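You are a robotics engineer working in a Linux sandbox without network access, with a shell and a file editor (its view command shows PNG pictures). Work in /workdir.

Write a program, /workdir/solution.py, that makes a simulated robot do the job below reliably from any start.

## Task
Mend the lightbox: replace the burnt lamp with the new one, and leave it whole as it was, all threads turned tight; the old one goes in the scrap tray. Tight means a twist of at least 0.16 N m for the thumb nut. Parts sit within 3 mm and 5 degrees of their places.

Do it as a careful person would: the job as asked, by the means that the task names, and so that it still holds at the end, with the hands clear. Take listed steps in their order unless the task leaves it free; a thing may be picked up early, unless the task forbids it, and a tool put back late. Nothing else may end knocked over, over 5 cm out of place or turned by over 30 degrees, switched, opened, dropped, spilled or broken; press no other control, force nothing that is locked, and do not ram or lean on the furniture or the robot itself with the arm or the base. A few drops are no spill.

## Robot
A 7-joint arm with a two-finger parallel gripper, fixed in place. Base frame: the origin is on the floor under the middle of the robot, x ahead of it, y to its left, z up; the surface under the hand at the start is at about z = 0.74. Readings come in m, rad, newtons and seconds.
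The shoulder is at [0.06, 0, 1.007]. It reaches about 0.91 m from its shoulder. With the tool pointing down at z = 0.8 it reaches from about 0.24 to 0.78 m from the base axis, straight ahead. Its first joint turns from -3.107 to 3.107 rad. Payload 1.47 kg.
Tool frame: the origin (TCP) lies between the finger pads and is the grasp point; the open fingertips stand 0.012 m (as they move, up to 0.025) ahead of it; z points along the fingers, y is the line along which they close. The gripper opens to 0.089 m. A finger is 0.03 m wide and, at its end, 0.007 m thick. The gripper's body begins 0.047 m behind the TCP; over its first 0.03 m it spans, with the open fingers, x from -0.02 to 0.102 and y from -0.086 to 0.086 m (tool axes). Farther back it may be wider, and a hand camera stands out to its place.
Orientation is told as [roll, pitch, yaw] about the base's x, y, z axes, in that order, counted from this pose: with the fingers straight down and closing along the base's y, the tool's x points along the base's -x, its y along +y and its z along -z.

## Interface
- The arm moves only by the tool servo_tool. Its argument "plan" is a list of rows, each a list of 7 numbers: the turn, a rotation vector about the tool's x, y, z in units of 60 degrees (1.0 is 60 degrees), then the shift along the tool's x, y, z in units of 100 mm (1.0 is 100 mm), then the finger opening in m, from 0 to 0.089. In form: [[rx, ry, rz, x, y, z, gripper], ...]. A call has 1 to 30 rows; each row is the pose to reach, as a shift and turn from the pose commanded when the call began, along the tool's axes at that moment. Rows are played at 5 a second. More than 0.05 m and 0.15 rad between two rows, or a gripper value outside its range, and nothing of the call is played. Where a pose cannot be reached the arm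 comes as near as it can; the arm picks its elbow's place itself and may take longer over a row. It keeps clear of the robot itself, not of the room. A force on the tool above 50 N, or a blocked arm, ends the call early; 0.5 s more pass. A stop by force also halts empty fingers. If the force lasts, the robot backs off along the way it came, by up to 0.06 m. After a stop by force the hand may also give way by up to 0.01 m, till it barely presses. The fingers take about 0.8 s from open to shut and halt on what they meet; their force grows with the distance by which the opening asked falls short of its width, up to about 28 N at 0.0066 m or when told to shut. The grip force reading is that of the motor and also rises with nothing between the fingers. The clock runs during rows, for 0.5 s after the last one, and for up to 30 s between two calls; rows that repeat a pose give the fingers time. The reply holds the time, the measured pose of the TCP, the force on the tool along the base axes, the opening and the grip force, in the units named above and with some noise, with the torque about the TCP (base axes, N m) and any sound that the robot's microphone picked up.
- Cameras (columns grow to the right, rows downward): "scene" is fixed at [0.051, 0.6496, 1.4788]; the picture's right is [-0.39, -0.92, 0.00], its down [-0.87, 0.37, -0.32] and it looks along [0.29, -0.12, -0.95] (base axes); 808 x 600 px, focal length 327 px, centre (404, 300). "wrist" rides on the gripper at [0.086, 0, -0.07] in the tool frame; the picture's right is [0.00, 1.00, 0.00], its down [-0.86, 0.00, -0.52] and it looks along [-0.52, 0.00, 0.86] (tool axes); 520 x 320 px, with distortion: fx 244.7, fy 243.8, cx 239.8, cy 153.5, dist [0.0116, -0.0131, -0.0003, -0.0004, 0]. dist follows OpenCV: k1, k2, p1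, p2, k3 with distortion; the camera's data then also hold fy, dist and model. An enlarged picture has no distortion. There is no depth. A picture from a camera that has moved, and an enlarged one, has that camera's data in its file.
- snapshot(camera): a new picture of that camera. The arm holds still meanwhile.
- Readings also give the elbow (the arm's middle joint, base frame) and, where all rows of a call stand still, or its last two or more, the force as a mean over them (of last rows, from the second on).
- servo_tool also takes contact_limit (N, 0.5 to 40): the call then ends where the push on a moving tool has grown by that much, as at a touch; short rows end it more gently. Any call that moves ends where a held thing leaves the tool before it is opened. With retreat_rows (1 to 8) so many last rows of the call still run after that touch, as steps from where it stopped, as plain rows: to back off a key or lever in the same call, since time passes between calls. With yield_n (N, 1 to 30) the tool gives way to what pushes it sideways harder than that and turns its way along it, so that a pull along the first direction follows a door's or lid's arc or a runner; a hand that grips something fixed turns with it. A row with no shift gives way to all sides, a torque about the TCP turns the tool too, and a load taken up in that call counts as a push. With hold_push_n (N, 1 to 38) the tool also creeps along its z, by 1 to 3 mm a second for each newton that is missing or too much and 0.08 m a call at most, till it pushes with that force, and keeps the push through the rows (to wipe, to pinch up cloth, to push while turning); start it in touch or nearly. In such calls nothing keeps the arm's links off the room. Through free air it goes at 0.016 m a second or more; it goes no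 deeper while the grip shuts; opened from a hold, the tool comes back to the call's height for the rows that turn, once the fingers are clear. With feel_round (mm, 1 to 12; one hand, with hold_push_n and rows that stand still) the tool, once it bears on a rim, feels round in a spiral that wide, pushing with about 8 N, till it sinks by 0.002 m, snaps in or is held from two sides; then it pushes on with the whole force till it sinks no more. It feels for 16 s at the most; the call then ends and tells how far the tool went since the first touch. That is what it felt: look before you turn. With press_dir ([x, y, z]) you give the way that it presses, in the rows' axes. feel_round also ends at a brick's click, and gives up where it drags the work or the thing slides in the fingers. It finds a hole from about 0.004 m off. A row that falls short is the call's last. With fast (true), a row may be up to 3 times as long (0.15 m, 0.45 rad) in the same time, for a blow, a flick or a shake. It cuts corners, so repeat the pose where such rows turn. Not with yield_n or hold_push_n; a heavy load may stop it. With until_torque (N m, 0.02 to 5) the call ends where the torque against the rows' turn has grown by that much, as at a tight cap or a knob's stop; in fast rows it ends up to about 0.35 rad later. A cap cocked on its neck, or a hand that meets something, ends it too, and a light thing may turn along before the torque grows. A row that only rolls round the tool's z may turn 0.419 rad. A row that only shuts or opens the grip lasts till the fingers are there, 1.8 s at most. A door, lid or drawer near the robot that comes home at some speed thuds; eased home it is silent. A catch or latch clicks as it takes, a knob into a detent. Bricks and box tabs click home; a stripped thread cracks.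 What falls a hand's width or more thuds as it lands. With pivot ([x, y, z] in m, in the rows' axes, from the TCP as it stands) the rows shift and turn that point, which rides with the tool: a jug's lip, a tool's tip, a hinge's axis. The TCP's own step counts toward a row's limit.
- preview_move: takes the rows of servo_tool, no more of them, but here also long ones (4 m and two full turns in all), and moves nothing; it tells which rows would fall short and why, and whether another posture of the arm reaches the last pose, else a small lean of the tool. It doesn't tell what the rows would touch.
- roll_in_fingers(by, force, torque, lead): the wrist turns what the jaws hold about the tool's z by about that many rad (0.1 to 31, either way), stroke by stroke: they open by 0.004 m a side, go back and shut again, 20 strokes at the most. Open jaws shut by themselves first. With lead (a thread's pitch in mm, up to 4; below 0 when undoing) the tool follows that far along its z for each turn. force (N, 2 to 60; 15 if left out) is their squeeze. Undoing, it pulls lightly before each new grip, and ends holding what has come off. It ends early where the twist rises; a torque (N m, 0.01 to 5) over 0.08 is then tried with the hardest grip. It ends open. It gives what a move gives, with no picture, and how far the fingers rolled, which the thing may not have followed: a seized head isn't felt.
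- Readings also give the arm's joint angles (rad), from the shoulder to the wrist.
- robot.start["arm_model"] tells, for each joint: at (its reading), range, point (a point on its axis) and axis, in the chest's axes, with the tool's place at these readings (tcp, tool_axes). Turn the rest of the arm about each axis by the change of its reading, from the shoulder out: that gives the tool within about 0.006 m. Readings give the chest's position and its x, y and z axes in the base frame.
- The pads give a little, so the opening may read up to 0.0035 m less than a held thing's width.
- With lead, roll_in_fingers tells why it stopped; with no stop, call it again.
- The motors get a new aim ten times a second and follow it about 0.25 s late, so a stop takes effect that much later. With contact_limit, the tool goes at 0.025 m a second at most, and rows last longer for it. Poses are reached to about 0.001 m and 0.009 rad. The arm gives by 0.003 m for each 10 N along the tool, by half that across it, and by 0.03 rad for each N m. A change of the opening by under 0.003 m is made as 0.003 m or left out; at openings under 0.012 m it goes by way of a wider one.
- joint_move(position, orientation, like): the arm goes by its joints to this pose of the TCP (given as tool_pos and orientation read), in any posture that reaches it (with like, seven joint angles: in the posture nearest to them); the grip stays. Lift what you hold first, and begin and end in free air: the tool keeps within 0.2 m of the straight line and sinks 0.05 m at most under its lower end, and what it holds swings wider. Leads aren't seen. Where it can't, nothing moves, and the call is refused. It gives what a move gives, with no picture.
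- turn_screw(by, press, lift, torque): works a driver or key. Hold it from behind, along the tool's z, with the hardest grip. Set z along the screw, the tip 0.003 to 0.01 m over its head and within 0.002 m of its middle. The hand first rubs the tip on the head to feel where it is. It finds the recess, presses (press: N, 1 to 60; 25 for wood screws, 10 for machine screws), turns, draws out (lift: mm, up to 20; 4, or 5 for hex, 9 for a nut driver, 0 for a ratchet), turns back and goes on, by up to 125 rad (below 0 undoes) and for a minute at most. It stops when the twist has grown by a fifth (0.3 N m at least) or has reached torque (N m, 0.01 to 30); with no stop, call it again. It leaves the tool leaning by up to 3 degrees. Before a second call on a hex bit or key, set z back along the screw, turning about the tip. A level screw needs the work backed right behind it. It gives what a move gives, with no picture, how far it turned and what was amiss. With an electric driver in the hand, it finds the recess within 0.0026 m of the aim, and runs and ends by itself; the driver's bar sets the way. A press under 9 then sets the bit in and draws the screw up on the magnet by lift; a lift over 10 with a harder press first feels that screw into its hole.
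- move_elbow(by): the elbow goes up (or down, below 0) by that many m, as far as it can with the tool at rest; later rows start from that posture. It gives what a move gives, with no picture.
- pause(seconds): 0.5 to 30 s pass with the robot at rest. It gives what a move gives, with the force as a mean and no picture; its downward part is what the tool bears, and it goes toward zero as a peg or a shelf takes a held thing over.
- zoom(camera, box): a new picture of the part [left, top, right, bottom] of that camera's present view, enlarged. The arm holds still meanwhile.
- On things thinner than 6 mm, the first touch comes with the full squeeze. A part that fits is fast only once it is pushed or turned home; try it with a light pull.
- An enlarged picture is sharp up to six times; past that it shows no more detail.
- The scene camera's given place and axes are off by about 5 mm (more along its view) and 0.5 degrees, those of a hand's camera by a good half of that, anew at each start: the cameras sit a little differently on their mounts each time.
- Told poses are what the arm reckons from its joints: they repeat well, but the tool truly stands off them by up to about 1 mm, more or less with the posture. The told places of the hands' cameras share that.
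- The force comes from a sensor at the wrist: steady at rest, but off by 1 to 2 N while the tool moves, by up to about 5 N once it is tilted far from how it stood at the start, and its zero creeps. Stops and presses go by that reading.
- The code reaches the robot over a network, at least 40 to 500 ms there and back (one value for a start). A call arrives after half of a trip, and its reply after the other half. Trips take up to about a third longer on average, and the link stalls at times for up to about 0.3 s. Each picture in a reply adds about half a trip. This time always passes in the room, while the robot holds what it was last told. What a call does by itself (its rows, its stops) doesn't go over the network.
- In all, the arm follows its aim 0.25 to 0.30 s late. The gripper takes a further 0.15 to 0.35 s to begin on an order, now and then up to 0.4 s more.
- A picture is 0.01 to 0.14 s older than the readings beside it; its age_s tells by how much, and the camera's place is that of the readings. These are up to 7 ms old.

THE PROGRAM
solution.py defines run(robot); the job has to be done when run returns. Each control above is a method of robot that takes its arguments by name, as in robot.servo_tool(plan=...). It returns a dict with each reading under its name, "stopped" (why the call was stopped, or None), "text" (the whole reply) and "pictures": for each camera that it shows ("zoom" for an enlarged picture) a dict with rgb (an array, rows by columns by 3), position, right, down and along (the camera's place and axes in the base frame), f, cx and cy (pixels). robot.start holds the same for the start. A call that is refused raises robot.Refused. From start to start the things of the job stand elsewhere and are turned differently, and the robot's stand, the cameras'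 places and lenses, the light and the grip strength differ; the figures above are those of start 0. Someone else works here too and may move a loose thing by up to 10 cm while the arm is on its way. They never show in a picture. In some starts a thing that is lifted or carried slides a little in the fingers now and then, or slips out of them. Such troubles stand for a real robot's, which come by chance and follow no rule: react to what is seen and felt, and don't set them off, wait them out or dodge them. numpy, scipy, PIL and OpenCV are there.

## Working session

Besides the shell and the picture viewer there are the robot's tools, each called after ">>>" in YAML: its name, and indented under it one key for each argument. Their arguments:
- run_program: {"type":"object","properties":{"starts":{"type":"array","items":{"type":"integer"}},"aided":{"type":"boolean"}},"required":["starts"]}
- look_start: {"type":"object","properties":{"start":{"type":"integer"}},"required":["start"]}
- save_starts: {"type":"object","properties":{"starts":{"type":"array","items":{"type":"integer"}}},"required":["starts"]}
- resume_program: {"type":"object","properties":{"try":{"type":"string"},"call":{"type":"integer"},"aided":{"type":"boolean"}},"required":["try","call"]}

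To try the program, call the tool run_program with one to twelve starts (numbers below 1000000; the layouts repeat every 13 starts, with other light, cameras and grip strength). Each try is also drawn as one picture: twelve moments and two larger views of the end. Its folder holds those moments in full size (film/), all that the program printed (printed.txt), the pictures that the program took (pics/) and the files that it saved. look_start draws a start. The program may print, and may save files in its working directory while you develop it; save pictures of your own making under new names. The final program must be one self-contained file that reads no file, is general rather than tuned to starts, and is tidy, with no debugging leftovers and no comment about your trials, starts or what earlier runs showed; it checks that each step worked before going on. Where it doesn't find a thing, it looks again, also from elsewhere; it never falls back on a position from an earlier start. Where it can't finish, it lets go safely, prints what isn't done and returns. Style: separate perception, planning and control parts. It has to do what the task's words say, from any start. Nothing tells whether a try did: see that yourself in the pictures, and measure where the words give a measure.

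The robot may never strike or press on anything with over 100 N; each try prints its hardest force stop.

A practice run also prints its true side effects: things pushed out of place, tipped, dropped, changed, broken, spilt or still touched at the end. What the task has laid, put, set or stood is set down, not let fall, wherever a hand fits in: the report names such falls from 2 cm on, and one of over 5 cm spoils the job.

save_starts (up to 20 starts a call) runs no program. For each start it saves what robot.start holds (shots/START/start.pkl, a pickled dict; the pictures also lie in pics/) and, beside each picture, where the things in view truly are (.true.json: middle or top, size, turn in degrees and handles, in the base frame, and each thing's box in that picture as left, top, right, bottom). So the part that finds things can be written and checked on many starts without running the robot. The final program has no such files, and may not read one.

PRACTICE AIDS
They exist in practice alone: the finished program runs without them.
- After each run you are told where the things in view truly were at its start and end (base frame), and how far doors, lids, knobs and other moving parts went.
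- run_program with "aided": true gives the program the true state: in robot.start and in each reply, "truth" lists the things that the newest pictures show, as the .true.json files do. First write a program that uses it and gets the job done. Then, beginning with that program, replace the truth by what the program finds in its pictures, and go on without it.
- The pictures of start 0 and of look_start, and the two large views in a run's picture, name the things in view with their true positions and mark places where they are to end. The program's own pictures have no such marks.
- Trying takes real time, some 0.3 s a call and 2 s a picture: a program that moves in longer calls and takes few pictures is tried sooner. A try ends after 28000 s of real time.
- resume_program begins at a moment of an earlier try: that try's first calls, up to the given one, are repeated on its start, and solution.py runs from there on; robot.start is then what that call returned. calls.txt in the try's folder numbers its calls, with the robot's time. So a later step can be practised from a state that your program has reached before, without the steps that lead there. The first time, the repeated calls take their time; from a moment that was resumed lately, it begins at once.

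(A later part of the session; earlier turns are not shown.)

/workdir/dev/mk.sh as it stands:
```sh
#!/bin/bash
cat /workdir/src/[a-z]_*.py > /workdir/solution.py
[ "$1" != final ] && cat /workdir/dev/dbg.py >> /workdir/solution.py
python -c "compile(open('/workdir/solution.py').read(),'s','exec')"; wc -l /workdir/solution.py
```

```bash
cd /workdir; cat src/d_planning.py src/e_control.py
```

```text
# ---------------------------------------------------------------------------------------------
# Planning: reach, clearance, paths, view points, grasps and free places
# ---------------------------------------------------------------------------------------------

ARM_LENGTH, WRIST_OFFSET, HAND_LENGTH = 0.6488, 0.076, 0.247
NEAREST, FARTHEST = 0.30, 0.685     # from the shoulder's axis, for fine work with the hand upright
ROLL_LIMIT = 2.4
CARD_SLOPE = 2.0                    # the standing cards lean back: rise over run
PASS_HEIGHT = 0.070                 # of the fingertips and their load, for passing over the things


def straight(start, goal, step, turn_step=0.12):
    """Evenly spaced poses on the straight way to the goal, without the start."""
    shift, turn = goal[:3, 3] - start[:3, 3], turn_of(inverse(start) @ goal)
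    count = max(1, int(np.ceil(max(norm(shift) / step, norm(turn) / turn_step) - 1e-6)))
    return [pose(shift * k / count) @ start @ pose(turn=turn * k / count) for k in range(1, count + 1)]


def blend(start, goal, part):
    """The level pose that lies this part of the way to the goal."""
    x, y, z = start[:3, 3] + part * (goal[:3, 3] - start[:3, 3])
    return flat(x, y, z, yaw_of(start) + part * wrap(yaw_of(goal) - yaw_of(start)))


def cheapest(options, surcharge):
    """The best (cost, option) once surcharges are added; the options come cheapest first."""
    best = np.inf, None
    for cost, option in options:
        if cost >= best[0]:
            break
        best = min(best, (cost + surcharge(option), option), key=cost_of)
    return best


def cost_of(option):
    return option[0]


class Planner:
    """Chooses poses and paths from what the world holds; it moves nothing.

    The hand's roll is its heading against the line from the shoulder: at 0 its camera is on the far side.
    """

    def __init__(self, world, shoulder):
        self.world, self.shoulder = world, shoulder

    def bearing(self, points):
        return np.arctan2(points[..., 1] - self.shoulder[1], points[..., 0] - self.shoulder[0])

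    def radius(self, points):
        return norm(points[..., :2] - self.shoulder[:2], axis=-1)

    def point(self, bearing, radius, z):
        return np.array([*(self.shoulder[:2] + radius * np.array([np.cos(bearing), np.sin(bearing)])), z])

    def outward(self, position, angle):
        """The lean that points the fingers away from the shoulder by this angle."""
        bearing = self.bearing(position)
        return angle * np.array([np.sin(bearing), -np.cos(bearing), 0])

    def hand(self, position, roll, lean=(0, 0, 0)):
        return pose(position, lean) @ flat(yaw=self.bearing(position) + roll) @ FINGERS_DOWN

    def roll_and_lean(self, tool):
        axis = np.cross(-UP, tool[:3, 2])
        lean = axis / (norm(axis) + 1e-12) * np.arcsin(min(1.0, norm(axis)))
        return wrap(yaw_of(pose(turn=-lean) @ tool) - self.bearing(tool[:3, 3])), lean

    def spare_reach(self, tool):
        wrist = tool[:3, 3] - HAND_LENGTH * tool[:3, 2]
        way = self.shoulder - wrist
        along = way @ tool[:3, 2]
        outer = ARM_LENGTH - np.hypot(along, norm(way - along * tool[:3, 2]) - WRIST_OFFSET)
        return min(outer, self.radius(wrist) - 0.22)

    def card_clearance(self, points):
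        table = self.world.table
        if table is None:
            return 1.0
        height = points[:, 2] - self.world.level
        return np.where(height > 0.28, 1.0, table.at(table.tall, points) + height / CARD_SLOPE).min()

    def strain(self, tool, gap, spare=0.012):
        """By how much the hand at this pose overreaches, rolls too far or comes too near a card."""
        points = [HAND_BODY, finger_points(gap)[::5]]
        if self.world.held:
            points.append(carried(self.world.grasp, self.world.held.footprint()))
        return (max(0, spare - self.spare_reach(tool))
                + 0.1 * max(0, abs(self.roll_and_lean(tool)[0]) - ROLL_LIMIT)
                + max(0, 0.005 - self.card_clearance(carried(tool, np.vstack(points)))))

    def crowding(self, tool, gap, but):
        """By how much the hand at this pose comes too near the things round it."""
        points = carried(tool, np.vstack([HAND_BODY, finger_points(gap)]))
        worst = 0.0
        for thing in self.world.lying(but):
            local = carried(inverse(thing.place), points)[:, None]
            low, high = thing.shape.blocks[:, 0], thing.shape.blocks[:, 1]
            worst = max(worst, 0.002 - np.maximum(low - local, local - high).max(2).min())
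        return worst

    def passing(self, tool, gap):
        """This pose, raised as far as the hand and its load need for passing over the things."""
        world = self.world
        points = [finger_points(gap), HAND_BODY]
        if world.held:
            points.append(carried(world.grasp, world.held.footprint()))
        return raised(tool, max(0.0, world.level + PASS_HEIGHT - carried(tool, np.vstack(points))[:, 2].min()))

    def route(self, start, goal, gap, roll=None):
        """Poses that lead up from the start, over the things and round the cards, and down to the goal."""
        (start_roll, start_lean), (goal_roll, goal_lean) = self.roll_and_lean(start), self.roll_and_lean(goal)
        if roll is not None:
            start_roll = roll + wrap(start_roll - roll)
        shift = goal[:3, 3] - start[:3, 3]
        if norm(shift[:2]) < 0.004 and norm(turn_of(inverse(start) @ goal)) < 0.03:
            return straight(start, goal, 0.02)
        count = int(max(norm(shift) / 0.03, abs(goal_roll - start_roll) / 0.12, norm(goal_lean - start_lean) / 0.1))
        ways = []
        for bulge in (0, 0.04, 0.08, 0.12, -0.08):
            way = []
            for part in np.linspace(0, 1, count + 3):
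                position = start[:3, 3] + part * shift
                inward = self.radius(position) - bulge * min(1, 3 * part, 3 - 3 * part)
                tool = self.hand(self.point(self.bearing(position), inward, position[2]),
                                 start_roll + part * (goal_roll - start_roll),
                                 start_lean + part * (goal_lean - start_lean))
                way.append(self.passing(tool, gap))
            ways.append((sum(self.strain(tool, gap, 0.005) for tool in way) + 0.02 * abs(bulge), way))
            if ways[-1][0] == 0:
                break
        way = min(ways, key=cost_of)[1]
        corners = [start, way[0], *way, way[-1], goal]
        return [tool for here, there in zip(corners, corners[1:]) for tool in straight(here, there, 0.03, 0.14)]

    def vantage(self, field, spots, heading, height, gap, turns=(0, 0.6, -0.6, 1.2, -1.2, 1.8, -1.8)):
        """The pose, near this heading and height, from which the hand's camera sees the spots best."""
        middle = spots.mean(0)
        leans = (0,) if self.world.held else (0, 0.3, 0.6)
        options = []
        for turn, ahead, aside, angle in itertools.product(turns, np.arange(-0.16, 0.13, 0.02),
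                                                           (0, 0.045, -0.045, 0.09, -0.09), leans):
            position = carried(flat(*middle[:2], self.world.level + height, heading + turn), [ahead, aside, 0])
            tool = pose(position, self.outward(position, angle)) @ flat(yaw=heading + turn) @ FINGERS_DOWN
            local = carried(inverse(tool), spots)
            unseen = 1 - field.shows(field.project(local)).mean()
            distance = norm(local - field.camera[:3, 3], axis=1).mean()
            options.append((unseen + distance + 0.1 * abs(turn) + 0.15 * angle, tool))
        return cheapest(sorted(options, key=cost_of), lambda tool: 200 * self.strain(tool, gap))[1]

    @staticmethod
    def grip_pose(thing, heading, shift, pitch=0.0, tip=0.0, grip=None):
        """The tool's pose in the thing's frame when it holds the thing with this lean."""
        depth = tip_depth(thing.size[1])
        turned = flat(yaw=heading) @ pose(turn=(tip, 0, 0)) @ pose(turn=(0, -pitch, 0)) @ FINGERS_DOWN
        pinch = carried(turned, [-min(0.010, 0.025 * pitch), 0, depth - 0.005])
        half = thing.size[1] / 2 + (0.016 if tip else 0)
        lowest = carried(turned, lattice(0.015, half, depth, 2, 2))[:, 2].min()
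        return flat(shift - pinch[0], -pinch[1], (thing.grip if grip is None else grip) - lowest) @ turned

    def opening_for(self, thing, tool, extra=0.0):
        """The widest useful opening that fits between the thing's neighbours, and its crowding."""
        options = [(self.crowding(tool, thing.size[1] + extra + play, thing), -play) for play in (0.016, 0.010, 0.006)]
        crowding, play = min(options)
        return thing.size[1] + extra - play, crowding

    def upright_grasp(self, thing, goal=None):
        """The best tool pose and opening for taking the thing from above, or None.

        With a goal, the hand has to be able to bring the thing there too.
        """
        if thing.round:
            square_on = self.bearing(thing.place[:3, 3]) - yaw_of(thing.place)
            holds = [(square_on + roll, 0.0, 0.0) for roll in np.arange(-4, 5) * 0.4]
        else:
            holds = [(heading, np.cos(heading) * (thing.shift + more), more)
                     for heading in (0, np.pi) for more in (0, 0.02, 0.04)]
        options = []
        for (heading, shift, more), higher in itertools.product(holds, (0, 0.003, 0.006)):
            if higher and thing.grip + higher > thing.size[2] - 0.0045:
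                continue
            hold = self.grip_pose(thing, heading, shift, grip=thing.grip + higher)
            tool = thing.place @ hold
            opening, crowding = self.opening_for(thing, tool)
            strain = self.strain(tool, opening, 0.02)
            rolls = [self.roll_and_lean(tool)[0]]
            if goal is not None:
                strain += self.strain(goal @ hold, opening, 0.02)
                rolls.append(self.roll_and_lean(goal @ hold)[0])
            if strain < 0.005:
                cost = 300 * (strain + crowding) + 150 * higher + 20 * more + 0.3 * max(map(abs, rolls))
                options.append((cost, tool, opening))
        return min(options, key=cost_of)[1:] if options else None

    def leaning_grasp(self, thing, grip):
        """The tool pose, opening and resulting grasp for a thing that an upright hand cannot take.

        A narrow, light thing may also be taken askew or from the side: the closing jaws square it up.
        """
        narrow = thing.size[1] < 0.02
        ends = thing.size[0] / 2 - (0.017 if narrow else 0.09)
        headings = ([self.bearing(thing.place[:3, 3]) - yaw_of(thing.place) + turn for turn in (0, 0.4, -0.4)]
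                    if thing.round else (0, np.pi))
        options = []
        for heading, shift, pitch, skew, tip in itertools.product(
                headings, (0,) if thing.round else np.linspace(-ends, ends, 5), np.arange(0, 0.95, 0.15),
                np.arange(-3, 4) * 0.17 if narrow else (0,), (0, 0.17, -0.17, 0.34, -0.34) if narrow else (0,)):
            tool = thing.place @ self.grip_pose(thing, heading + skew, shift, pitch, tip, grip)
            cost = 0.5 * pitch + 1.5 * abs(skew) + 3 * abs(tip) + 3 * abs(shift)
            options.append((cost + 300 * max(0, 0.012 - self.spare_reach(tool)), tool, skew,
                            self.grip_pose(thing, heading, shift, pitch, 0, grip)))
        best, best_cost = None, np.inf
        for cost, tool, skew, hold in sorted(options, key=cost_of):
            if cost < best_cost:
                opening, crowding = self.opening_for(thing, tool, 0.038 * abs(skew))
                cost += 300 * (crowding + self.strain(tool, opening))
            if cost < best_cost:
                best, best_cost = (tool, opening, inverse(hold)), cost
        return best if best_cost < 8 else None

    def slide_grasp(self, handle, goal):
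        """The tool pose, opening and grasp for sliding the lightbox, held by `handle`, to the goal."""
        options = []
        for heading, shift, pitch in itertools.product((0, np.pi), np.arange(-3, 4) * 0.018, (0, 0.2, 0.4, 0.6)):
            hold = self.grip_pose(handle, heading, shift, pitch)
            tool, opening = handle.place @ hold, handle.size[1] + 0.014
            trouble = (self.strain(tool, opening) + self.strain(goal @ hold, opening)
                       + sum(self.crowding(place @ hold, opening, self.world.box) for place in (handle.place, goal)))
            cost = 300 * trouble + 10 * abs(shift) + 3 * pitch + 0.1 * abs(self.roll_and_lean(tool)[0])
            options.append((cost, tool, opening, inverse(hold)))
        return min(options, key=cost_of)[1:]

    def room(self, but):
        """The map of the distance to the nearest thing or to the end of the bare table."""
        table = self.world.table
        return np.min([table.bare] + [thing.distance(table.points) for thing in self.world.lying(but)], 0)

    def layings(self, thing, room, near, reach, yaws):
        """Ways to lay the thing round `near`: their positions, their yaws and the room round each."""
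        middles = square(flat(*near[:2, 3], self.world.level), reach, 0.01).reshape(-1, 3)
        rooms = [self.world.table.at(room, middles[:, None] + carried(flat(yaw=yaw), thing.footprint())).min(1)
                 for yaw in yaws]
        return np.tile(middles, (len(yaws), 1)), np.repeat(yaws, len(middles)), np.concatenate(rooms)

    def free_place(self, thing, hold, spoken_for=()):
        """A free place near the lightbox for the thing, or None; `hold` is the tool's pose in its frame."""
        table, near = self.world.table, self.world.box.place
        room = np.min([self.room(thing)] + [other.distance(table.points) for other in spoken_for], 0)
        heading = yaw_of(hold)
        yaws = [self.bearing(near[:3, 3]) - heading] if thing.round else np.arange(0, 2 * np.pi, np.pi / 18)
        middles, yaws, rooms = self.layings(thing, room, near, 0.45, yaws)
        radius, roll = self.radius(middles), abs(wrap(yaws + heading - self.bearing(middles)))
        costs = (40 * np.maximum(0.04 - rooms, 0) + 300 * np.maximum(0.018 - rooms, 0)
                 + norm(middles[:, :2] - near[:2, 3], axis=1) + 0.05 * roll + 3 * np.maximum(roll - 1.7, 0)
                 + 3 * np.maximum(radius - 0.58, 0) + 100 * np.maximum(radius - FARTHEST + 0.025, 0)
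                 + 100 * np.maximum(NEAREST + 0.03 - radius, 0)
                 + 10 * np.maximum(0.16 - table.at(table.tall, middles), 0))
        places = ((costs[k], flat(*middles[k], yaws[k])) for k in costs.argsort()[:3000] if rooms[k] > 0.005)
        gap = thing.size[1] + 0.016
        return cheapest(places, lambda place: 200 * self.strain(place @ hold, gap)
                        + 500 * self.crowding(place @ hold, gap, thing))[1]

    def awkwardness(self, middles, yaws):
        """How badly the lightbox would stand here for turning its nuts with the hand upright."""
        table = self.world.table
        along = STUD_X * np.stack([np.cos(yaws), np.sin(yaws), 0 * yaws], -1)
        studs = np.stack([middles + along, middles - along])
        radius = self.radius(studs)
        return (np.maximum(radius - FARTHEST, 0) + np.maximum(NEAREST - radius, 0)
                + np.maximum(0.09 - table.at(table.tall, studs), 0)).max(0)

    def box_is_workable(self):
        place = self.world.box.place
        return self.awkwardness(place[:3, 3], yaw_of(place)) < 0.005

    def box_place(self, near, workable):
        """The place nearest to `near` that the lightbox can be slid to; if asked, one good for working."""
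        box, table = self.world.box, self.world.table
        room = self.room(box)
        turns = np.arange(-10, 11) * 0.08
        middles, yaws, rooms = self.layings(box, room, near, 0.25, yaw_of(near) + turns)
        cost = norm(middles[:, :2] - near[:2, 3], axis=1) + 0.15 * abs(yaws - yaw_of(near))
        if workable:
            cost += 30 * self.awkwardness(middles, yaws) + 4 * np.maximum(0.03 - rooms, 0)
        least = min(0.01, *(table.at(room, carried(place, box.footprint())).min() for place in (box.place, near)))
        least = max(least, -0.02) - 0.003
        for best in (index for index in cost.argsort() if rooms[index] > least):
            goal = flat(*middles[best], yaws[best])
            swept = [carried(blend(box.place, goal, part), box.footprint()) for part in np.linspace(0.1, 1, 10)]
            if table.at(room, np.vstack(swept)).min() > least:
                return goal
        return box.place


# ---------------------------------------------------------------------------------------------
# Control: the arm, its touch and its grip
# ---------------------------------------------------------------------------------------------

class Mishap(Exception):
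    """A step went wrong in a way that a new look and a new try may mend."""


class NotDone(Exception):
    """A step cannot be done."""


STROKE = 3.0            # the turn of a nut for each grip
STROKE_LEAD = THREAD_PITCH * STROKE / (2 * np.pi)
NUT_PLAY = 0.011        # how much wider than a nut the fingers open between strokes
SPIRAL_PITCH = 0.0012
GIVE = 0.0003           # how far the arm gives along the tool, for each newton


class Arm:
    """Moves the tool through absolute poses; `aim` is the pose that the arm was last told to hold."""

    def __init__(self, robot):
        self.robot = robot
        self.reading = robot.start
        self.aim = self.tool
        self.opening = WIDE_OPEN if self.reading['finger_force'] < 3 and self.gap > 0.085 else self.gap
        self.loaded = False

    @property
    def tool(self):
        return tool_pose(self.reading)

    @property
    def gap(self):
        return self.reading['finger_gap']

    @property
    def roll(self):
        return -self.reading['joint angles'][6]

    @property
    def load(self):
        """The mean force and the torque on the tool in the last still rows."""
        return np.array(self.reading.get('mean force', self.reading['ft_force'])), np.array(self.reading['moment'])

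    def play(self, poses, openings=None, **options):
        """Plays the poses as rows. True if all were reached, False if the arm was stopped."""
        rows = list(zip(poses, [self.opening] * len(poses) if openings is None else openings))
        while rows:
            steps = [inverse(self.aim) @ tool for tool, _ in rows[:30]]
            steps = list(itertools.takewhile(lambda step: norm(turn_of(step)) < 3.1, steps))
            sent, rows = rows[:len(steps)], rows[len(steps):]
            self.reading = self.robot.servo_tool(
                plan=[[*map(float, turn_of(step) / (np.pi / 3)), *map(float, step[:3, 3] / 0.1), float(opening)]
                      for step, (_, opening) in zip(steps, sent)], **options)
            self.aim, self.opening = sent[-1]
            short = 'out of reach' in self.reading['text']
            if short or self.reading['stopped']:
                self.aim = self.tool
            if self.loaded and self.opening == 0 and self.gap < 0.008:
                self.loaded = False
                raise Mishap('it slipped out of the fingers')
            if short:
                raise Mishap('a pose was out of reach')
            if self.reading['stopped']:
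                return False
        return True

    def follow(self, poses, opening=None):
        """Goes along a free way and comes to rest; the opening changes at its end."""
        openings = [self.opening] * len(poses) + [self.opening if opening is None else opening] * 2
        if not self.play(poses + poses[-1:] * 2, openings):
            raise Mishap(f'the arm was stopped: {self.reading["stopped"]}')

    def move(self, goal, step=0.02):
        self.follow(straight(self.aim, goal, step))

    def rest(self):
        self.follow([self.aim])

    def square_up(self, goal):
        """Frees the wrist's last joint by a small swing where it has stuck short of the goal."""
        for swing in (0.04, -0.04, 0.08):
            if abs(turn_of(inverse(self.tool) @ goal)[2]) < 0.004:
                break
            self.follow([goal @ flat(yaw=swing)] * 2 + [goal])

    def trim_aim(self, tool):
        """Corrects the drift of the aim by a measured pose of the resting tool."""
        self.aim = pose(0.6 * (tool[:3, 3] - self.aim[:3, 3])) @ self.aim

    def feel_to(self, goal, limit=3.0, step=0.003):
        """Goes straight toward the goal until it touches something; True if it did."""
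        start = self.aim
        if self.play(straight(start, goal, step), contact_limit=limit):
            return False
        if "row's line" in self.reading['text']:
            way = goal[:3, 3] - start[:3, 3]
            part = (self.tool[:3, 3] - start[:3, 3]) @ way / (way @ way + 1e-12)
            self.aim = pose(part * way) @ start @ pose(turn=np.clip(part, 0, 1) * turn_of(inverse(start) @ goal))
        return True

    def wiggle(self, inner, outer):
        """Presses lightly while it spirals from one radius out to another, and comes back to the middle."""
        start = self.aim
        radii = np.sqrt(np.linspace(inner ** 2, outer ** 2, 26)[1:])
        way = [start @ flat(radius * np.cos(turn), radius * np.sin(turn), 0, 0.008 * np.sin(2.1 * k))
               for k, (radius, turn) in enumerate(zip(radii, 2 * np.pi * radii / SPIRAL_PITCH))]
        force = self.load[0][2]
        if self.play(way + straight(way[-1], start, outer / 2.9) + [start] * 2, hold_push_n=3.0):
            self.aim = at_height(start, self.tool[2, 3] - GIVE * np.clip(self.load[0][2] - force, 0, 3))

    def set_opening(self, opening):
        self.loaded = False
        self.play([self.aim] * 2, [opening] * 2)

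    def grips(self, thing):
        return thing.size[1] - 0.004 < self.gap < norm(thing.size[1:]) + 0.002

    def shut_on(self, thing):
        """Shuts the fingers; True if they then hold something as thick as this thing."""
        self.set_opening(0.0)
        self.loaded = self.grips(thing)
        return self.loaded

    def ease_elbow(self):
        """Brings the elbow back up when it has swung to the side."""
        if abs(self.reading['joint angles'][2]) > 0.45:
            self.reading = self.robot.move_elbow(by=0.3)
            self.aim = self.tool

    def stroke(self, nut, way, rise, **options):
        """Opens, turns back, grips and gives the nut between the fingers one stroke.

        `way` is 1 for undoing and -1 for doing up. The hand stands where the stroke is to end,
        `rise` short of its height there. False if the stroke was stopped.
        """
        end = self.aim
        back = [end @ flat(yaw=way * STROKE * k / 8) for k in range(9)]
        self.loaded = False
        self.play(back + back[-1:], [nut.size[1] + NUT_PLAY] * 9 + [0.0])
        done = self.play([raised(tool, rise * k / 8) for k, tool in enumerate(back[::-1])], **options)
        if not self.grips(nut):
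            raise Mishap('the nut is not between the fingers')
        return done

    def twist(self, by, torque):
        """Turns the nut with the hardest grip; True if the twist rose to the torque. It ends open."""
        self.loaded = False
        self.reading = self.robot.roll_in_fingers(by=by, force=40, torque=torque,
                                                  lead=float(np.sign(by)) * THREAD_PITCH * 1000)
        self.aim, self.opening = self.tool, min(self.gap, WIDE_OPEN)
        why = self.reading['stopped'] or ''
        if 'nothing' in why:
            raise Mishap('the nut is not between the fingers')
        return 'rose to the torque' in why

    def pull(self, distance):
        """Pulls the held thing up a little and lets it back; gives the force that this took."""
        start = self.aim
        self.rest()
        slack = self.load[0][2]
        self.follow([raised(start, distance)] * 2)
        taut = self.load[0][2]
        self.follow([start])
        return slack - taut
```

```bash
cd /workdir; cat src/f_job.py
```

```text
# ---------------------------------------------------------------------------------------------
# The job
# ---------------------------------------------------------------------------------------------

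LOOK_HEIGHT = 0.125
TIGHT, BARELY_TIGHT = 0.24, 0.2
ON_BY = 0.0035          # how far a part has to be down its studs or pins to count as on them
HEAVIEST_PART = 2.3     # newtons
TRIES = 8


class Job:
    def __init__(self, robot):
        self.robot = robot
        self.world, self.eyes, self.arm = World(), Eyes(robot), Arm(robot)
        shoulder = np.add(robot.start['chest position'], robot.start['arm_model']['point'][1])
        self.plan = Planner(self.world, shoulder)
        self.home = None
        self.box_was_slid = False
        self.free_force = np.zeros(3)

    # Getting about

    def go(self, goal, opening=None):
        arm = self.arm
        arm.follow(self.plan.route(arm.aim, goal, arm.gap, arm.roll), opening)

    def hover(self, goal, opening=None):
        """Goes to the passing height over the goal."""
        self.go(self.plan.passing(goal, min(self.arm.gap, opening or WIDE_OPEN)), opening)

    def lower_to(self, goal, slow_part, limit, step):
        """Feels its way down to the goal, slowly for the last part; True if it touched something."""
        arm, near = self.arm, raised(goal, slow_part)
        if near[2, 3] < arm.aim[2, 3] and arm.feel_to(near, 5.0, 0.005):
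            return True
        return arm.feel_to(goal, limit, step)

    def look_from(self, tool):
        self.hover(tool, None if self.world.held else WIDE_OPEN)
        if not self.world.held:
            self.arm.ease_elbow()
            if self.arm.gap < WIDE_OPEN - 0.003:
                self.arm.rest()
        return self.look()

    def look(self):
        """A view from where the hand is. The grasp on a held part is measured anew in it."""
        world = self.world
        view = self.eyes.hand(self.arm.tool, self.arm.gap)
        self.arm.trim_aim(view.tool)
        if world.held:
            match, place = find_in_hand(view, world.held, view.tool @ world.grasp)
            if match > FAIR_MATCH:
                world.grasp = inverse(view.tool) @ place
            view.cover(view.tool @ world.grasp, world.held.shape.blocks)
        return view

    def easy_heading(self, thing):
        """The heading along the thing that rolls the wrist least."""
        bearing = self.plan.bearing(thing.place[:3, 3])
        return bearing if thing.round else bearing + wrap(2 * (yaw_of(thing.place) - bearing)) / 2

    # Finding things

    def sweep(self, bearing, lean, radius=0.55):
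        """Views of the table from high above, round this bearing."""
        bearings = bearing + np.array([-0.6, -0.2, 0.2, 0.6])
        if self.plan.bearing(self.arm.aim[:3, 3]) > bearing:
            bearings = bearings[::-1]
        views = []
        for each in bearings:
            position = self.plan.point(each, radius, self.world.level + 0.31)
            self.go(self.plan.hand(position, 0, self.plan.outward(position, lean)), 0.02)
            self.arm.ease_elbow()
            views.append(self.eyes.hand(self.arm.tool, self.arm.gap))
        return views

    def survey(self):
        """Finds the lightbox, the tray and the new lamp, and maps the table."""
        world, plan = self.world, self.plan
        match, place = find_far([self.eyes.scene()], world.box, flat(z=world.level), 1.0)
        bearing = plan.bearing((place if match > FAIR_MATCH else self.arm.aim)[:3, 3])
        views = []
        for turn, lean in ((0, 0.68), (0, 0.9), (0.9, 0.68), (-0.9, 0.68), (0, 0.4)):
            views += self.sweep(bearing + turn, lean)
            around = flat(*plan.point(bearing + turn, 0.6, world.level))
            for thing in (world.box, world.tray, world.lamp):
                if thing.place is None:
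                    match, place = find_far(views, thing, around, 0.6)
                    if match > GOOD_MATCH:
                        world.set_place(thing, levelled(place, world.level))
                if thing is world.box and thing.place is not None:
                    self.take_grey(views)
            if len(world.lying()) == 3:
                between = (world.box.place[:3, 3] + world.tray.place[:3, 3]) / 2
                views += self.sweep(plan.bearing(between), 0.35, 0.40)
                world.table = Table(views, world.level, world.lying())
                return
        missing = [thing.name for thing in (world.box, world.tray, world.lamp) if thing.place is None]
        raise NotDone('not found: ' + ', '.join(missing))

    def take_grey(self, views):
        greys = [grey for view in views if (grey := grey_round(view, self.world.box.place)) is not None]
        if greys:
            self.eyes.grey = np.median(greys, 0)
            for view in views:
                view.grey = self.eyes.grey

    def feel_table(self):
        """Measures the table's height by a light touch on a free spot."""
        world, arm = self.world, self.arm
        spot = self.free_place(world.nuts[0], self.plan.grip_pose(world.nuts[0], 0, 0))
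        touching = spot @ flat(z=tip_depth(0.02)) @ FINGERS_DOWN
        self.hover(touching, 0.02)
        touched = self.lower_to(raised(touching, -0.02), 0.04, 2.5, 0.0015)
        level = arm.tool[2, 3] - tip_depth(0.02)
        arm.move(raised(arm.aim, 0.02))
        if touched and abs(level - world.level) < 0.016:
            world.level = level
        for thing in world.lying():
            world.set_place(thing, at_height(thing.place, world.level))

    def calibrate(self):
        """Measures how the hand's camera sits, from views of the lightbox at different headings."""
        world, box = self.world, self.world.box
        spots = carried(box.place, box.footprint(0.005, NUT_SEAT))
        bearing = self.plan.bearing(box.place[:3, 3])
        views, sightings = [], []
        for roll, height in ((-2.2, 0.18), (-0.8, 0.10), (0.8, 0.18), (2.2, 0.10)):
            field = self.eyes.field(WIDE_OPEN, world)
            view = self.look_from(self.plan.vantage(field, spots, bearing + roll, height, WIDE_OPEN, (0,)))
            match, place = find_near(view, box, 0.02, np.arange(-3, 4) * 0.003, UNSURE_HEIGHT)
            if match > FAIR_MATCH:
                views.append(view)
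                sightings.append(place)
        result = calibrate(views, sightings, box.shape, world.level) if len(views) >= 3 else None
        if result is None:
            self.locate(box, spreads=UNSURE_HEIGHT)
            raise Mishap('the views of the lightbox disagree')
        self.eyes.correct(result[0])
        world.set_place(box, result[1])
        self.home = box.place

    def locate(self, thing, heading=None, focus=None, spreads=ON_TABLE):
        """Looks at a thing from close by and notes its place; looks farther afield if it is gone."""
        world = self.world
        misses = 0
        for _ in range(8):
            spots = carried(thing.place, thing.footprint(0.004 + 0.03 * misses, thing.size[2] / 2)
                            if focus is None or misses else focus)
            facing = (self.easy_heading(thing) if heading is None else heading) + (0, 0, 1.2, -1.2)[misses % 4]
            height = (LOOK_HEIGHT if not world.held else 0.10) + 0.04 * misses
            gap = self.arm.gap if world.held else WIDE_OPEN
            view = self.look_from(self.plan.vantage(self.eyes.field(gap, world), spots, facing, height, gap))
            match, place = self.recognise(view, thing, spreads)
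            if match < FAIR_MATCH:
                misses += 1
                if misses == 4:
                    break
                continue
            steady = apart(place, thing.place) < 0.012 and abs(wrap(yaw_of(place) - yaw_of(thing.place))) < 0.1
            world.set_place(thing, levelled(place, world.level))
            if steady and not misses:
                return view
            misses = 0
        raise Mishap(f'the {thing.name} is not to be seen')

    def hide_others(self, view, thing):
        """Leaves out of the view whatever might pass for a nut, if a nut is sought."""
        if thing.round:
            for other in self.world.nuts:
                if other is not thing:
                    view.cover(other.place, other.shape.blocks)

    def recognise(self, view, thing, spreads):
        self.hide_others(view, thing)
        near = find_near(view, thing, 0.012, spreads=spreads)
        if near[0] > GOOD_MATCH:
            return near
        return max(near, find_near(view, thing, 0.15, spreads=spreads), key=lambda match: match[0])

    def search(self, part):
        """The pose of a part that may have fallen anywhere near its last place, from views of two sides."""
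        world, field = self.world, self.eyes.field(WIDE_OPEN, self.world)
        part.place = levelled(part.place, world.level)
        matches = []
        for reach, height in ((0.06, 0.16), (0.20, 0.26)):
            spots = carried(part.place, part.footprint(0.7 * reach, 0.02))
            views = []
            for turn in (-0.7, 0.7):
                heading = self.easy_heading(part) + turn
                views.append(self.look_from(self.plan.vantage(field, spots, heading, height, WIDE_OPEN, (0, turn))))
                self.hide_others(views[-1], part)
            matches.append(find_astray(views, part, reach))
            if matches[-1][0] > GOOD_MATCH:
                break
        match, place = max(matches, key=lambda match: match[0])
        if match < FAIR_MATCH:
            raise Mishap(f'the {part.name} is not to be seen')
        return place

    def free_place(self, thing, hold):
        """A free place for the thing that, if possible, leaves room for the long parts still to come off."""
        world, spoken_for = self.world, []
        for other in (world.face, world.frame):
            if other.seated:
                other = copy.copy(other)
                other.place = self.plan.free_place(other, self.plan.grip_pose(other, 0, other.shift), spoken_for)
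                if other.place is not None:
                    spoken_for.append(other)
        for others in (spoken_for, []):
            place = self.plan.free_place(thing, hold, others)
            if place is not None:
                return place
        raise NotDone(f'there is no free place for the {thing.name}')

    # Taking and laying down

    def reach_down(self, thing, tool, opening):
        """Brings the open fingers down round a thing and shuts them on it; gives how far off they are."""
        arm = self.arm
        self.hover(tool, opening)
        self.free_force = arm.load[0]
        if self.lower_to(tool, thing.size[2], 3.0, 0.003) and arm.tool[2, 3] - tool[2, 3] > 0.002:
            arm.feel_to(tool, 5.0, 0.002)
        fingertips = carried(inverse(thing.place) @ arm.tool, finger_points(thing.size[1]))[:, 2].min()
        if fingertips > thing.size[2] - 0.004:
            raise Mishap(f'the fingers met something beside the {thing.name}')
        if not arm.shut_on(thing):
            arm.set_opening(opening)
            raise Mishap(f'the fingers did not get the {thing.name}')
        off = inverse(tool) @ arm.tool
        return pose(off[:3, 3] * [1, 0, 1], turn_of(off) * [0, 1, 0])

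    def take(self, part, tool, opening, grasp=None):
        """Grips a part and lifts it clear."""
        off = self.reach_down(part, tool, opening)
        self.lift(part, inverse(off) @ (inverse(tool) @ part.place if grasp is None else grasp))

    def lift(self, part, grasp):
        """Lifts the gripped part off its seat or the table, and makes sure that nothing comes along."""
        world, arm = self.world, self.arm
        world.held, world.grasp = part, grasp
        start, seated = arm.aim, part.seated
        world.set_seated(part, False)
        arm.move(raised(start, 0.008 + (part.entry if seated else 0.004)), 0.006)
        if self.free_force[2] - arm.load[0][2] > HEAVIEST_PART:
            arm.move(start, 0.004)
            world.set_seated(part, seated)
            self.let_go(part.place)
            raise Mishap(f'something came up with the {part.name}')

    def let_go(self, place):
        """Opens the fingers a little round the held part, which now lies at this place, and draws back."""
        world, arm = self.world, self.arm
        part, world.held = world.held, None
        part.place = place
        arm.set_opening(max(arm.gap, part.size[1]) + 0.007)
        arm.move(raised(arm.aim, part.size[2] + 0.008), 0.01)

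    def set_down(self, place):
        """Sets the held part down at this place; a light press levels it if it has pivoted in the fingers."""
        world, arm = self.world, self.arm
        self.hover(place @ inverse(world.grasp))
        self.look()
        tool = place @ inverse(world.grasp)
        self.hover(tool)
        if not self.lower_to(raised(tool, -0.012), 0.025, 4.0, 0.0015) or arm.tool[2, 3] - tool[2, 3] > 0.010:
            arm.move(raised(arm.aim, 0.02))
            world.held.place = place
            world.table.rule_out(world.held)
            raise Mishap(f'the {world.held.name} found no level footing')
        self.let_go(place)

    def park(self):
        """Lays the held part on a free place of the table."""
        self.set_down(self.free_place(self.world.held, inverse(self.world.grasp)))

    def fetch(self, part, goal):
        """Takes a loose part so that it can be brought to the goal, laying it nearer first if need be."""
        for _ in range(3):
            self.locate(part)
            if part is not self.world.face and goal is not None and not part.round:
                options = [self.plan.upright_grasp(part, goal @ flat(yaw=turn)) for turn in (0, np.pi)]
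                grasp = min((each for each in options if each), default=None,
                            key=lambda each: abs(self.plan.roll_and_lean(each[0])[0]))
            else:
                grasp = self.plan.upright_grasp(part, goal)
            if grasp:
                return self.take(part, *grasp)
            grasp = self.plan.leaning_grasp(part, 0.002)
            if grasp is None:
                raise NotDone(f'the {part.name} is out of reach')
            self.take(part, *grasp)
            self.look()
            self.park()
        raise Mishap(f'the {part.name} could not be brought within reach')

    def recover(self, part):
        """Finds a part again after a mishap. One that lies neither in its seat nor flat is picked up."""
        world = self.world
        if part.seated and self.sits_right(part):
            return
        world.set_seated(part, False)
        place, seat = self.search(part), world.box.place @ part.seat
        part.place = levelled(place, place[2, 3])
        if part.round and apart(place, seat) < 0.004:
            part.place = seat
            world.set_seated(part, True)
        elif abs(place[2, 3] - world.level) < 0.003 and tilt_of(place) < 0.05:
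            part.place = levelled(place, world.level)
        else:
            part.place = part.place @ pose(turn=(0, -np.arcsin(place[2, 0]), 0))
            grasp = self.plan.upright_grasp(part) or self.plan.leaning_grasp(part, 0.003)
            if grasp is None:
                raise NotDone(f'the {part.name} has fallen out of reach')
            self.take(part, *grasp)

    # The lightbox

    def slide_box(self, near, workable):
        """Slides the lightbox over the table, holding it by its uppermost wide part."""
        world, arm, box = self.world, self.arm, self.world.box
        goal = self.plan.box_place(near, workable)
        handle = Thing(box.name, box.shape, (0.240, 0.048, FACE_SEAT), LAMP_SEAT + 0.003)
        for cover in (world.face, world.frame):
            if cover.seated:
                handle.size[1:], handle.grip = (cover.size[1], cover.seat[2, 3] + cover.size[2]), cover.seat[2, 3]
        handle.place = box.place
        tool, opening, grasp = self.plan.slide_grasp(handle, goal)
        self.reach_down(handle, tool, opening)
        self.box_was_slid = True
        way = [raised(blend(box.place, goal, part) @ inverse(grasp), 0.002)
               for part in np.linspace(0, 1, 4 + int(apart(box.place, goal) / 0.008
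                                                     + abs(wrap(yaw_of(goal) - yaw_of(box.place))) / 0.04))]
        try:
            arm.follow(way + [goal @ inverse(grasp)])
        finally:
            world.set_place(box, levelled(arm.tool @ grasp, world.level))
        arm.set_opening(opening)
        arm.move(raised(arm.aim, 0.03), 0.01)

    def ready_box(self, heading=None):
        """Finds the lightbox and, where the hand cannot work on it as it stands, slides it nearer."""
        self.locate(self.world.box, heading)
        for _ in range(2):
            if not self.plan.box_is_workable():
                self.slide_box(self.world.box.place, workable=True)
                self.locate(self.world.box, heading)

    def put_box_back(self):
        box = self.world.box
        for _ in range(2):
            self.locate(box)
            if self.box_was_slid and (apart(box.place, self.home) > 0.008
                                      or abs(wrap(yaw_of(box.place) - yaw_of(self.home))) > 0.06):
                self.slide_box(self.home, workable=False)
            else:
                return

    def over_nut(self, nut, roll, rise=0.0):
        return self.plan.hand(nut.place[:3, 3] + (nut.grip + tip_depth(nut.size[1]) + rise) * UP, roll)

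    def unscrew(self, nut):
        """Turns a nut off its stud and lifts it."""
        arm = self.arm
        self.ready_box()
        self.reach_down(nut, self.over_nut(nut, 0.0), nut.size[1] + NUT_PLAY)
        arm.twist(-0.8, 0.6)
        self.go_round_nut(nut, STROKE / 2, 0.0)
        top = self.over_nut(nut, 0.0, THREAD_LENGTH + 0.0005)[2, 3]
        for count in range(1, 25):
            arm.stroke(nut, 1, min(STROKE_LEAD, top - arm.aim[2, 3]))
            if count * STROKE_LEAD > 0.9 * THREAD_LENGTH and arm.pull(0.002) < 1.0:
                break
        else:
            raise Mishap('the nut did not come off')
        if not arm.shut_on(nut):
            raise Mishap('the fingers lost the nut')
        self.lift(nut, flat(z=arm.tool[2, 3] - nut.place[2, 3] - THREAD_LENGTH) @ FINGERS_DOWN)

    def go_round_nut(self, nut, roll, rise):
        """Opens the fingers and rolls the hand round the nut between them, which stands `rise` above its seat."""
        arm = self.arm
        arm.set_opening(nut.size[1] + NUT_PLAY)
        start = arm.roll + wrap(self.plan.roll_and_lean(arm.aim)[0] - arm.roll)
        way = [self.over_nut(nut, each, rise) for each in np.linspace(start, roll, 2 + int(abs(roll - start) / 0.12))]
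        arm.follow(straight(arm.aim, way[0], 0.003) + way[1:])

    def remove(self, part):
        """Takes a part off the lightbox, or picks it up again where it has fallen, and lays it aside."""
        world = self.world
        if part.seated and part.round:
            self.unscrew(part)
        elif part.seated:
            self.ready_box()
            grasp = self.plan.upright_grasp(part)
            if grasp is None:
                raise Mishap(f'the {part.name} is out of reach')
            self.take(part, *grasp)
        elif world.held is not part:
            self.fetch(part, None)
        if part is world.burnt:
            self.scrap()
        else:
            self.park()

    def scrap(self):
        """Lays the held lamp in the tray and checks that it lies there."""
        world, tray, lamp = self.world, self.world.tray, self.world.held
        self.locate(tray)
        turn = self.easy_heading(tray) - yaw_of(tray.place) - yaw_of(inverse(world.grasp))
        self.set_down(tray.place @ flat(z=TRAY_FLOOR, yaw=np.pi * round(turn / np.pi)))
        match, place = find_near(self.locate(tray), lamp, 0.02, spreads=UNSURE_HEIGHT)
        if match < FAIR_MATCH or tray.distance(carried(place, lamp.footprint(0.002))).max() > 0:
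            raise Mishap(f'the {lamp.name} does not lie in the tray')

    def seat_of(self, part):
        """Where the held part is to sit, turned the way that suits the wrist if it has no right way round."""
        world = self.world
        seat = world.box.place @ part.seat
        if part is world.face:
            return seat
        turns = np.arange(-np.pi, np.pi, 0.1) if part.round else (0, np.pi)
        return min((seat @ flat(yaw=turn) for turn in turns),
                   key=lambda place: abs(self.plan.roll_and_lean(place @ inverse(world.grasp))[0]))

    def insert(self, part):
        """Lowers the held part onto its pins or studs."""
        world = self.world
        rest = THREAD_LENGTH if part.round else 0.0
        focus = lattice(0.03, 0.03, NUT_SEAT, 3, 3) + [part.seat[0, 3], 0, 0] if part.round else None
        for _ in range(3):
            self.locate(world.box, yaw_of(self.seat_of(part) @ inverse(world.grasp)), focus)
            if not self.plan.box_is_workable():
                raise Mishap('the lightbox has been moved out of easy reach')
            if self.slide_on(raised(self.seat_of(part), rest) @ inverse(world.grasp), part.entry - rest):
                part.place = levelled(self.arm.tool @ world.grasp, world.level + part.seat[2, 3])
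                world.set_seated(part, True)
                return
        raise Mishap(f'the {part.name} does not go on')

    def slide_on(self, tool, depth):
        """Feels the held part onto its studs and `depth` down them, to about this pose. True if it went on."""
        arm = self.arm

        def sunk():
            return tool[2, 3] + depth - arm.tool[2, 3]

        self.hover(tool)
        arm.square_up(arm.aim)
        self.lower_to(raised(tool, depth - 0.005), 0.012, 2.5, 0.0015)
        for inner, outer in ((0.0, 0.0028), (0.0, 0.0015), (0.0028, 0.004)):
            if -0.007 < sunk() < ON_BY:
                arm.wiggle(inner, outer)
        for _ in range(3):
            if sunk() >= ON_BY:
                touched = self.lower_to(raised(tool, -0.005), 0.008, 4.0, 0.0015)
                if not touched:
                    break
                if sunk() > depth - 0.002:
                    return True
                arm.wiggle(0.0, 0.001)
        arm.move(at_height(arm.aim, max(arm.aim[2, 3], tool[2, 3] + depth) + 0.008), 0.004)
        return False

    def install(self, part):
        """Puts a part in its place on the lightbox and checks that it sits there."""
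        world = self.world
        if part.seated or world.held:
            self.remove(part)
        if not self.plan.box_is_workable():
            self.ready_box()
        self.fetch(part, None if part.round else world.box.place @ part.seat)
        self.insert(part)
        if part.round:
            world.held = None
            self.screw_on(part)
        else:
            self.let_go(part.place)
        if not self.sits_right(part):
            raise Mishap(f'the {part.name} does not sit right')

    def screw_on(self, nut):
        """Runs the nut between the fingers down its thread and tightens it."""
        arm = self.arm
        self.go_round_nut(nut, -STROKE / 2, THREAD_LENGTH)
        for _ in range(int(THREAD_LENGTH / STROKE_LEAD) - 1):
            if not arm.stroke(nut, -1, -STROKE_LEAD, until_torque=0.3):
                break
        for torque in [TIGHT] * 6 + [BARELY_TIGHT] * 2:
            self.go_round_nut(nut, 1.2, 0.0005)
            if arm.twist(3.0, torque):
                arm.set_opening(nut.size[1] + NUT_PLAY)
                arm.move(raised(arm.aim, 0.02), 0.01)
                return
        raise Mishap('the nut does not get tight')

    def sits_right(self, part):
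        view = self.locate(self.world.box)
        match, place = best_match([view], part.shape, [part.place], NEAR_SEAT)
        return match > FAIR_MATCH and norm(place[:3, 3] - part.place[:3, 3]) < 0.003

    # The whole

    def attempt(self, step, *parts):
        """Runs a step. After a mishap it finds the step's part again and runs the step anew."""
        world, arm = self.world, self.arm
        for count in range(TRIES):
            try:
                if count and parts and not world.held:
                    self.recover(*parts)
                return step(*parts)
            except (Mishap, self.robot.Refused) as mishap:
                print(f'Mishap: {mishap}')
                trouble = str(mishap)
            if world.held and not arm.loaded:
                world.held.place, world.held = arm.tool @ world.grasp, None
            if not world.held and arm.opening == 0:
                arm.set_opening(min(WIDE_OPEN, arm.gap + 0.01))
        raise NotDone(trouble)

    def steps(self):
        world = self.world
        first, second = world.nuts
        return [('find the things', self.survey), ('feel the table', self.feel_table),
                ('measure the lightbox', self.calibrate),
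                ('take off the first nut', self.remove, first), ('take off the second nut', self.remove, second),
                ('take off the frame', self.remove, world.frame), ('take off the face', self.remove, world.face),
                ('lay the burnt lamp in the tray', self.remove, world.burnt),
                ('put in the new lamp', self.install, world.lamp), ('put on the face', self.install, world.face),
                ('put on the frame', self.install, world.frame),
                ('tighten the first nut', self.install, first), ('tighten the second nut', self.install, second),
                ('put the lightbox back', self.put_box_back)]

    def withdraw(self):
        """Lays down what the hand still holds and takes the hand away."""
        world, arm = self.world, self.arm
        if world.held:
            self.attempt(self.park)
        position = arm.aim[:3, 3]
        self.go(self.plan.hand(self.plan.point(self.plan.bearing(position), 0.45, world.level + 0.26), 0), WIDE_OPEN)

    def run(self):
        steps = self.steps()
        try:
            while steps:
                self.attempt(*steps[0][1:])
                steps.pop(0)
            print('The lightbox is mended.')
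        except NotDone as trouble:
            print(f'Not done ({trouble}): ' + '; '.join(step[0] for step in steps))
        try:
            self.withdraw()
        except (Mishap, NotDone, self.robot.Refused) as trouble:
            print(f'The hand could not be taken clear: {trouble}')


def run(robot):
    Job(robot).run()
```

```bash
cd /workdir; dev/mk.sh; cat dev/dbg.py; SLIP=0.002 timeout 500 python dev/mock.py 1 7 2>&1 | tail -30
```

```text
1784 /workdir/solution.py


# ---- development harness (not part of the final program) ----
import pickle, time, traceback
np.set_printoptions(precision=4, suppress=True, linewidth=200)
LOG = open('log.txt', 'w')
REC = []
def log(*a): LOG.write(' '.join(map(str, a)) + '\n'); LOG.flush()
def show(P): return '(%.4f %.4f %.4f y%.2f t%.2f)' % (*P[:3, 3], np.degrees(yaw_of(P)), np.degrees(tilt_of(P)))
class Spy:
    def __init__(s, robot): s._r = robot; s.start = robot.start; s.Refused = robot.Refused; s.n = 0; s.truth = None; s.t = 0
    def __getattr__(s, name):
        def call(**kw):
            s.n += 1
            r = getattr(s._r, name)(**kw)
            if name in ('snapshot', 'zoom'):
                s.truth = r.get('truth'); log('#%d snap' % s.n)
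                if s.truth: log('    T', '; '.join('%s %.3f %.3f %.3f %d %d' % (t['name'][:6], *t['centre'], t['yaw'], t.get('tilt', 0)) for t in s.truth if 'centre' in t and not any(k in t['name'] for k in ('mailer',))))
            elif 'tool_pos' in r:
                s.t = r['t']
                extra = [x for x in r['text'].split('\n') if x.split(':')[0] not in ('t','tool_pos','orientation','ft_force','moment','finger_gap','finger_force','joint angles','elbow','chest position','chest axes',"joints allow a turn about the tool's z of",'mean force')]
                o = {k: v for k, v in kw.items() if k != 'plan'}
                log('#%d' % s.n, name[:5], len(kw.get('plan', [])), o or '', 't', r['t'], r['tool_pos'], r['orientation'], 'F', r.get('mean force', r['ft_force']), 'M', r['moment'], 'g', r['finger_gap'], r['finger_force'], 'q3,7', r['joint angles'][2], r['joint angles'][6], extra or '')
            return r
        return call
def trace(cls, name, after=None):
    f = getattr(cls, name)
    def g(self, *a, **k):
        log('>', name, [x.name if isinstance(x, Thing) else show(x) if isinstance(x, np.ndarray) and x.shape == (4, 4) else '' for x in a])
        try: r = f(self, *a, **k)
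        except Mishap as e: log('!!', name, e); raise
        if after: after(self, r, *a)
        return r
    setattr(cls, name, g)
def spy_fn(name):
    f = globals()[name]
    def g(*a, **k):
        t0 = time.time(); r = f(*a, **k)
        log('   =', name, a[1].name, a[2] if name == 'find_near' else '', round(float(r[0]), 2), show(r[1]), '%.1fs' % (time.time() - t0),
            ('d ' + str(np.round(1e3 * np.r_[(inverse(a[2]) @ r[1])[:3, 3], turn_of(inverse(a[2]) @ r[1])], 1))) if name == 'find_in_hand' else '')
        for v in ([] if name == 'find_far' else a[0] if name == 'find_astray' else [a[0]]):
            v = copy.copy(v); v.rgb = np.uint8(v.rgb); v.open = v.open.copy()
            REC.append(dict(fn=name, n=SPY.n, view=v.__dict__, thing=a[1].name, shape=a[1].shape.__dict__, size=a[1].size, prior=a[1].place, args=a[2:], result=r))
        return r
    globals()[name] = g
for n in ('find_near', 'find_far', 'find_in_hand', 'find_astray'): spy_fn(n)
for n in 'survey feel_table locate reach_down lift let_go set_down park fetch slide_box unscrew remove insert slide_on install screw_on sits_right recover search scrap put_box_back withdraw'.split():
    if hasattr(Job, n): trace(Job, n)
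trace(Arm, 'wiggle')
trace(Job, 'calibrate', lambda s, r: log('   calib', np.round(1e3 * np.r_[s.eyes.correction[:3, 3], turn_of(s.eyes.correction)], 1), show(s.world.box.place), 'level', s.world.level))
trace(Arm, 'square_up', lambda s, r, goal: log('   settled', np.round(1e3 * np.r_[(inverse(goal) @ s.tool)[:3, 3], turn_of(inverse(goal) @ s.tool)], 1)))
_bm = best_match
def best_match(views, shape, guesses, spreads, **o):
    r = _bm(views, shape, guesses, spreads, **o)
    if spreads not in (ON_TABLE, UNSURE_HEIGHT, ASKEW): log('   = ' + {HELD_FAST: 'fast', SLID_IN_HAND: 'slid'}.get(spreads, 'check'), round(float(r[0]), 2), np.round(1e3 * np.r_[(inverse(guesses[0]) @ r[1])[:3, 3], turn_of(inverse(guesses[0]) @ r[1])], 1))
    return r
trace(Job, 'look', lambda s, v: log('   aimerr', np.round(1e3 * np.r_[(inverse(s.arm.aim) @ v.tool)[:3, 3], turn_of(inverse(s.arm.aim) @ v.tool)], 1)))
def run(robot):
    global SPY
    SPY = Spy(robot); job = Job(SPY); t0 = time.time()
    global print
    _p = print; seen = []
    def print(*a):
        log('PRINT', *a)
        if a not in seen: seen.append(a); _p(*a)
    try: job.run()
    except Exception: print(traceback.format_exc()[-900:])
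    print('calls', SPY.n, 'sim', SPY.t, 'real', round(time.time() - t0))
    pickle.dump(dict(rec=REC, table=job.world.table and {k: np.float16(v) for k, v in job.world.table.__dict__.items() if k != 'points'}, corr=job.eyes.correction, mount=job.eyes.mount, grey=job.eyes.grey), open('rec.pkl', 'wb'))
== layout 1
Mishap: it slipped out of the fingers
The lightbox is mended.
calls 365 sim 759.4 real 16
   min spare 0.029 max roll 2.23 
== layout 7
Mishap: it slipped out of the fingers
The lightbox is mended.
calls 381 sim 797.4 real 16
   min spare 0.015 max roll 2.24 slid
```

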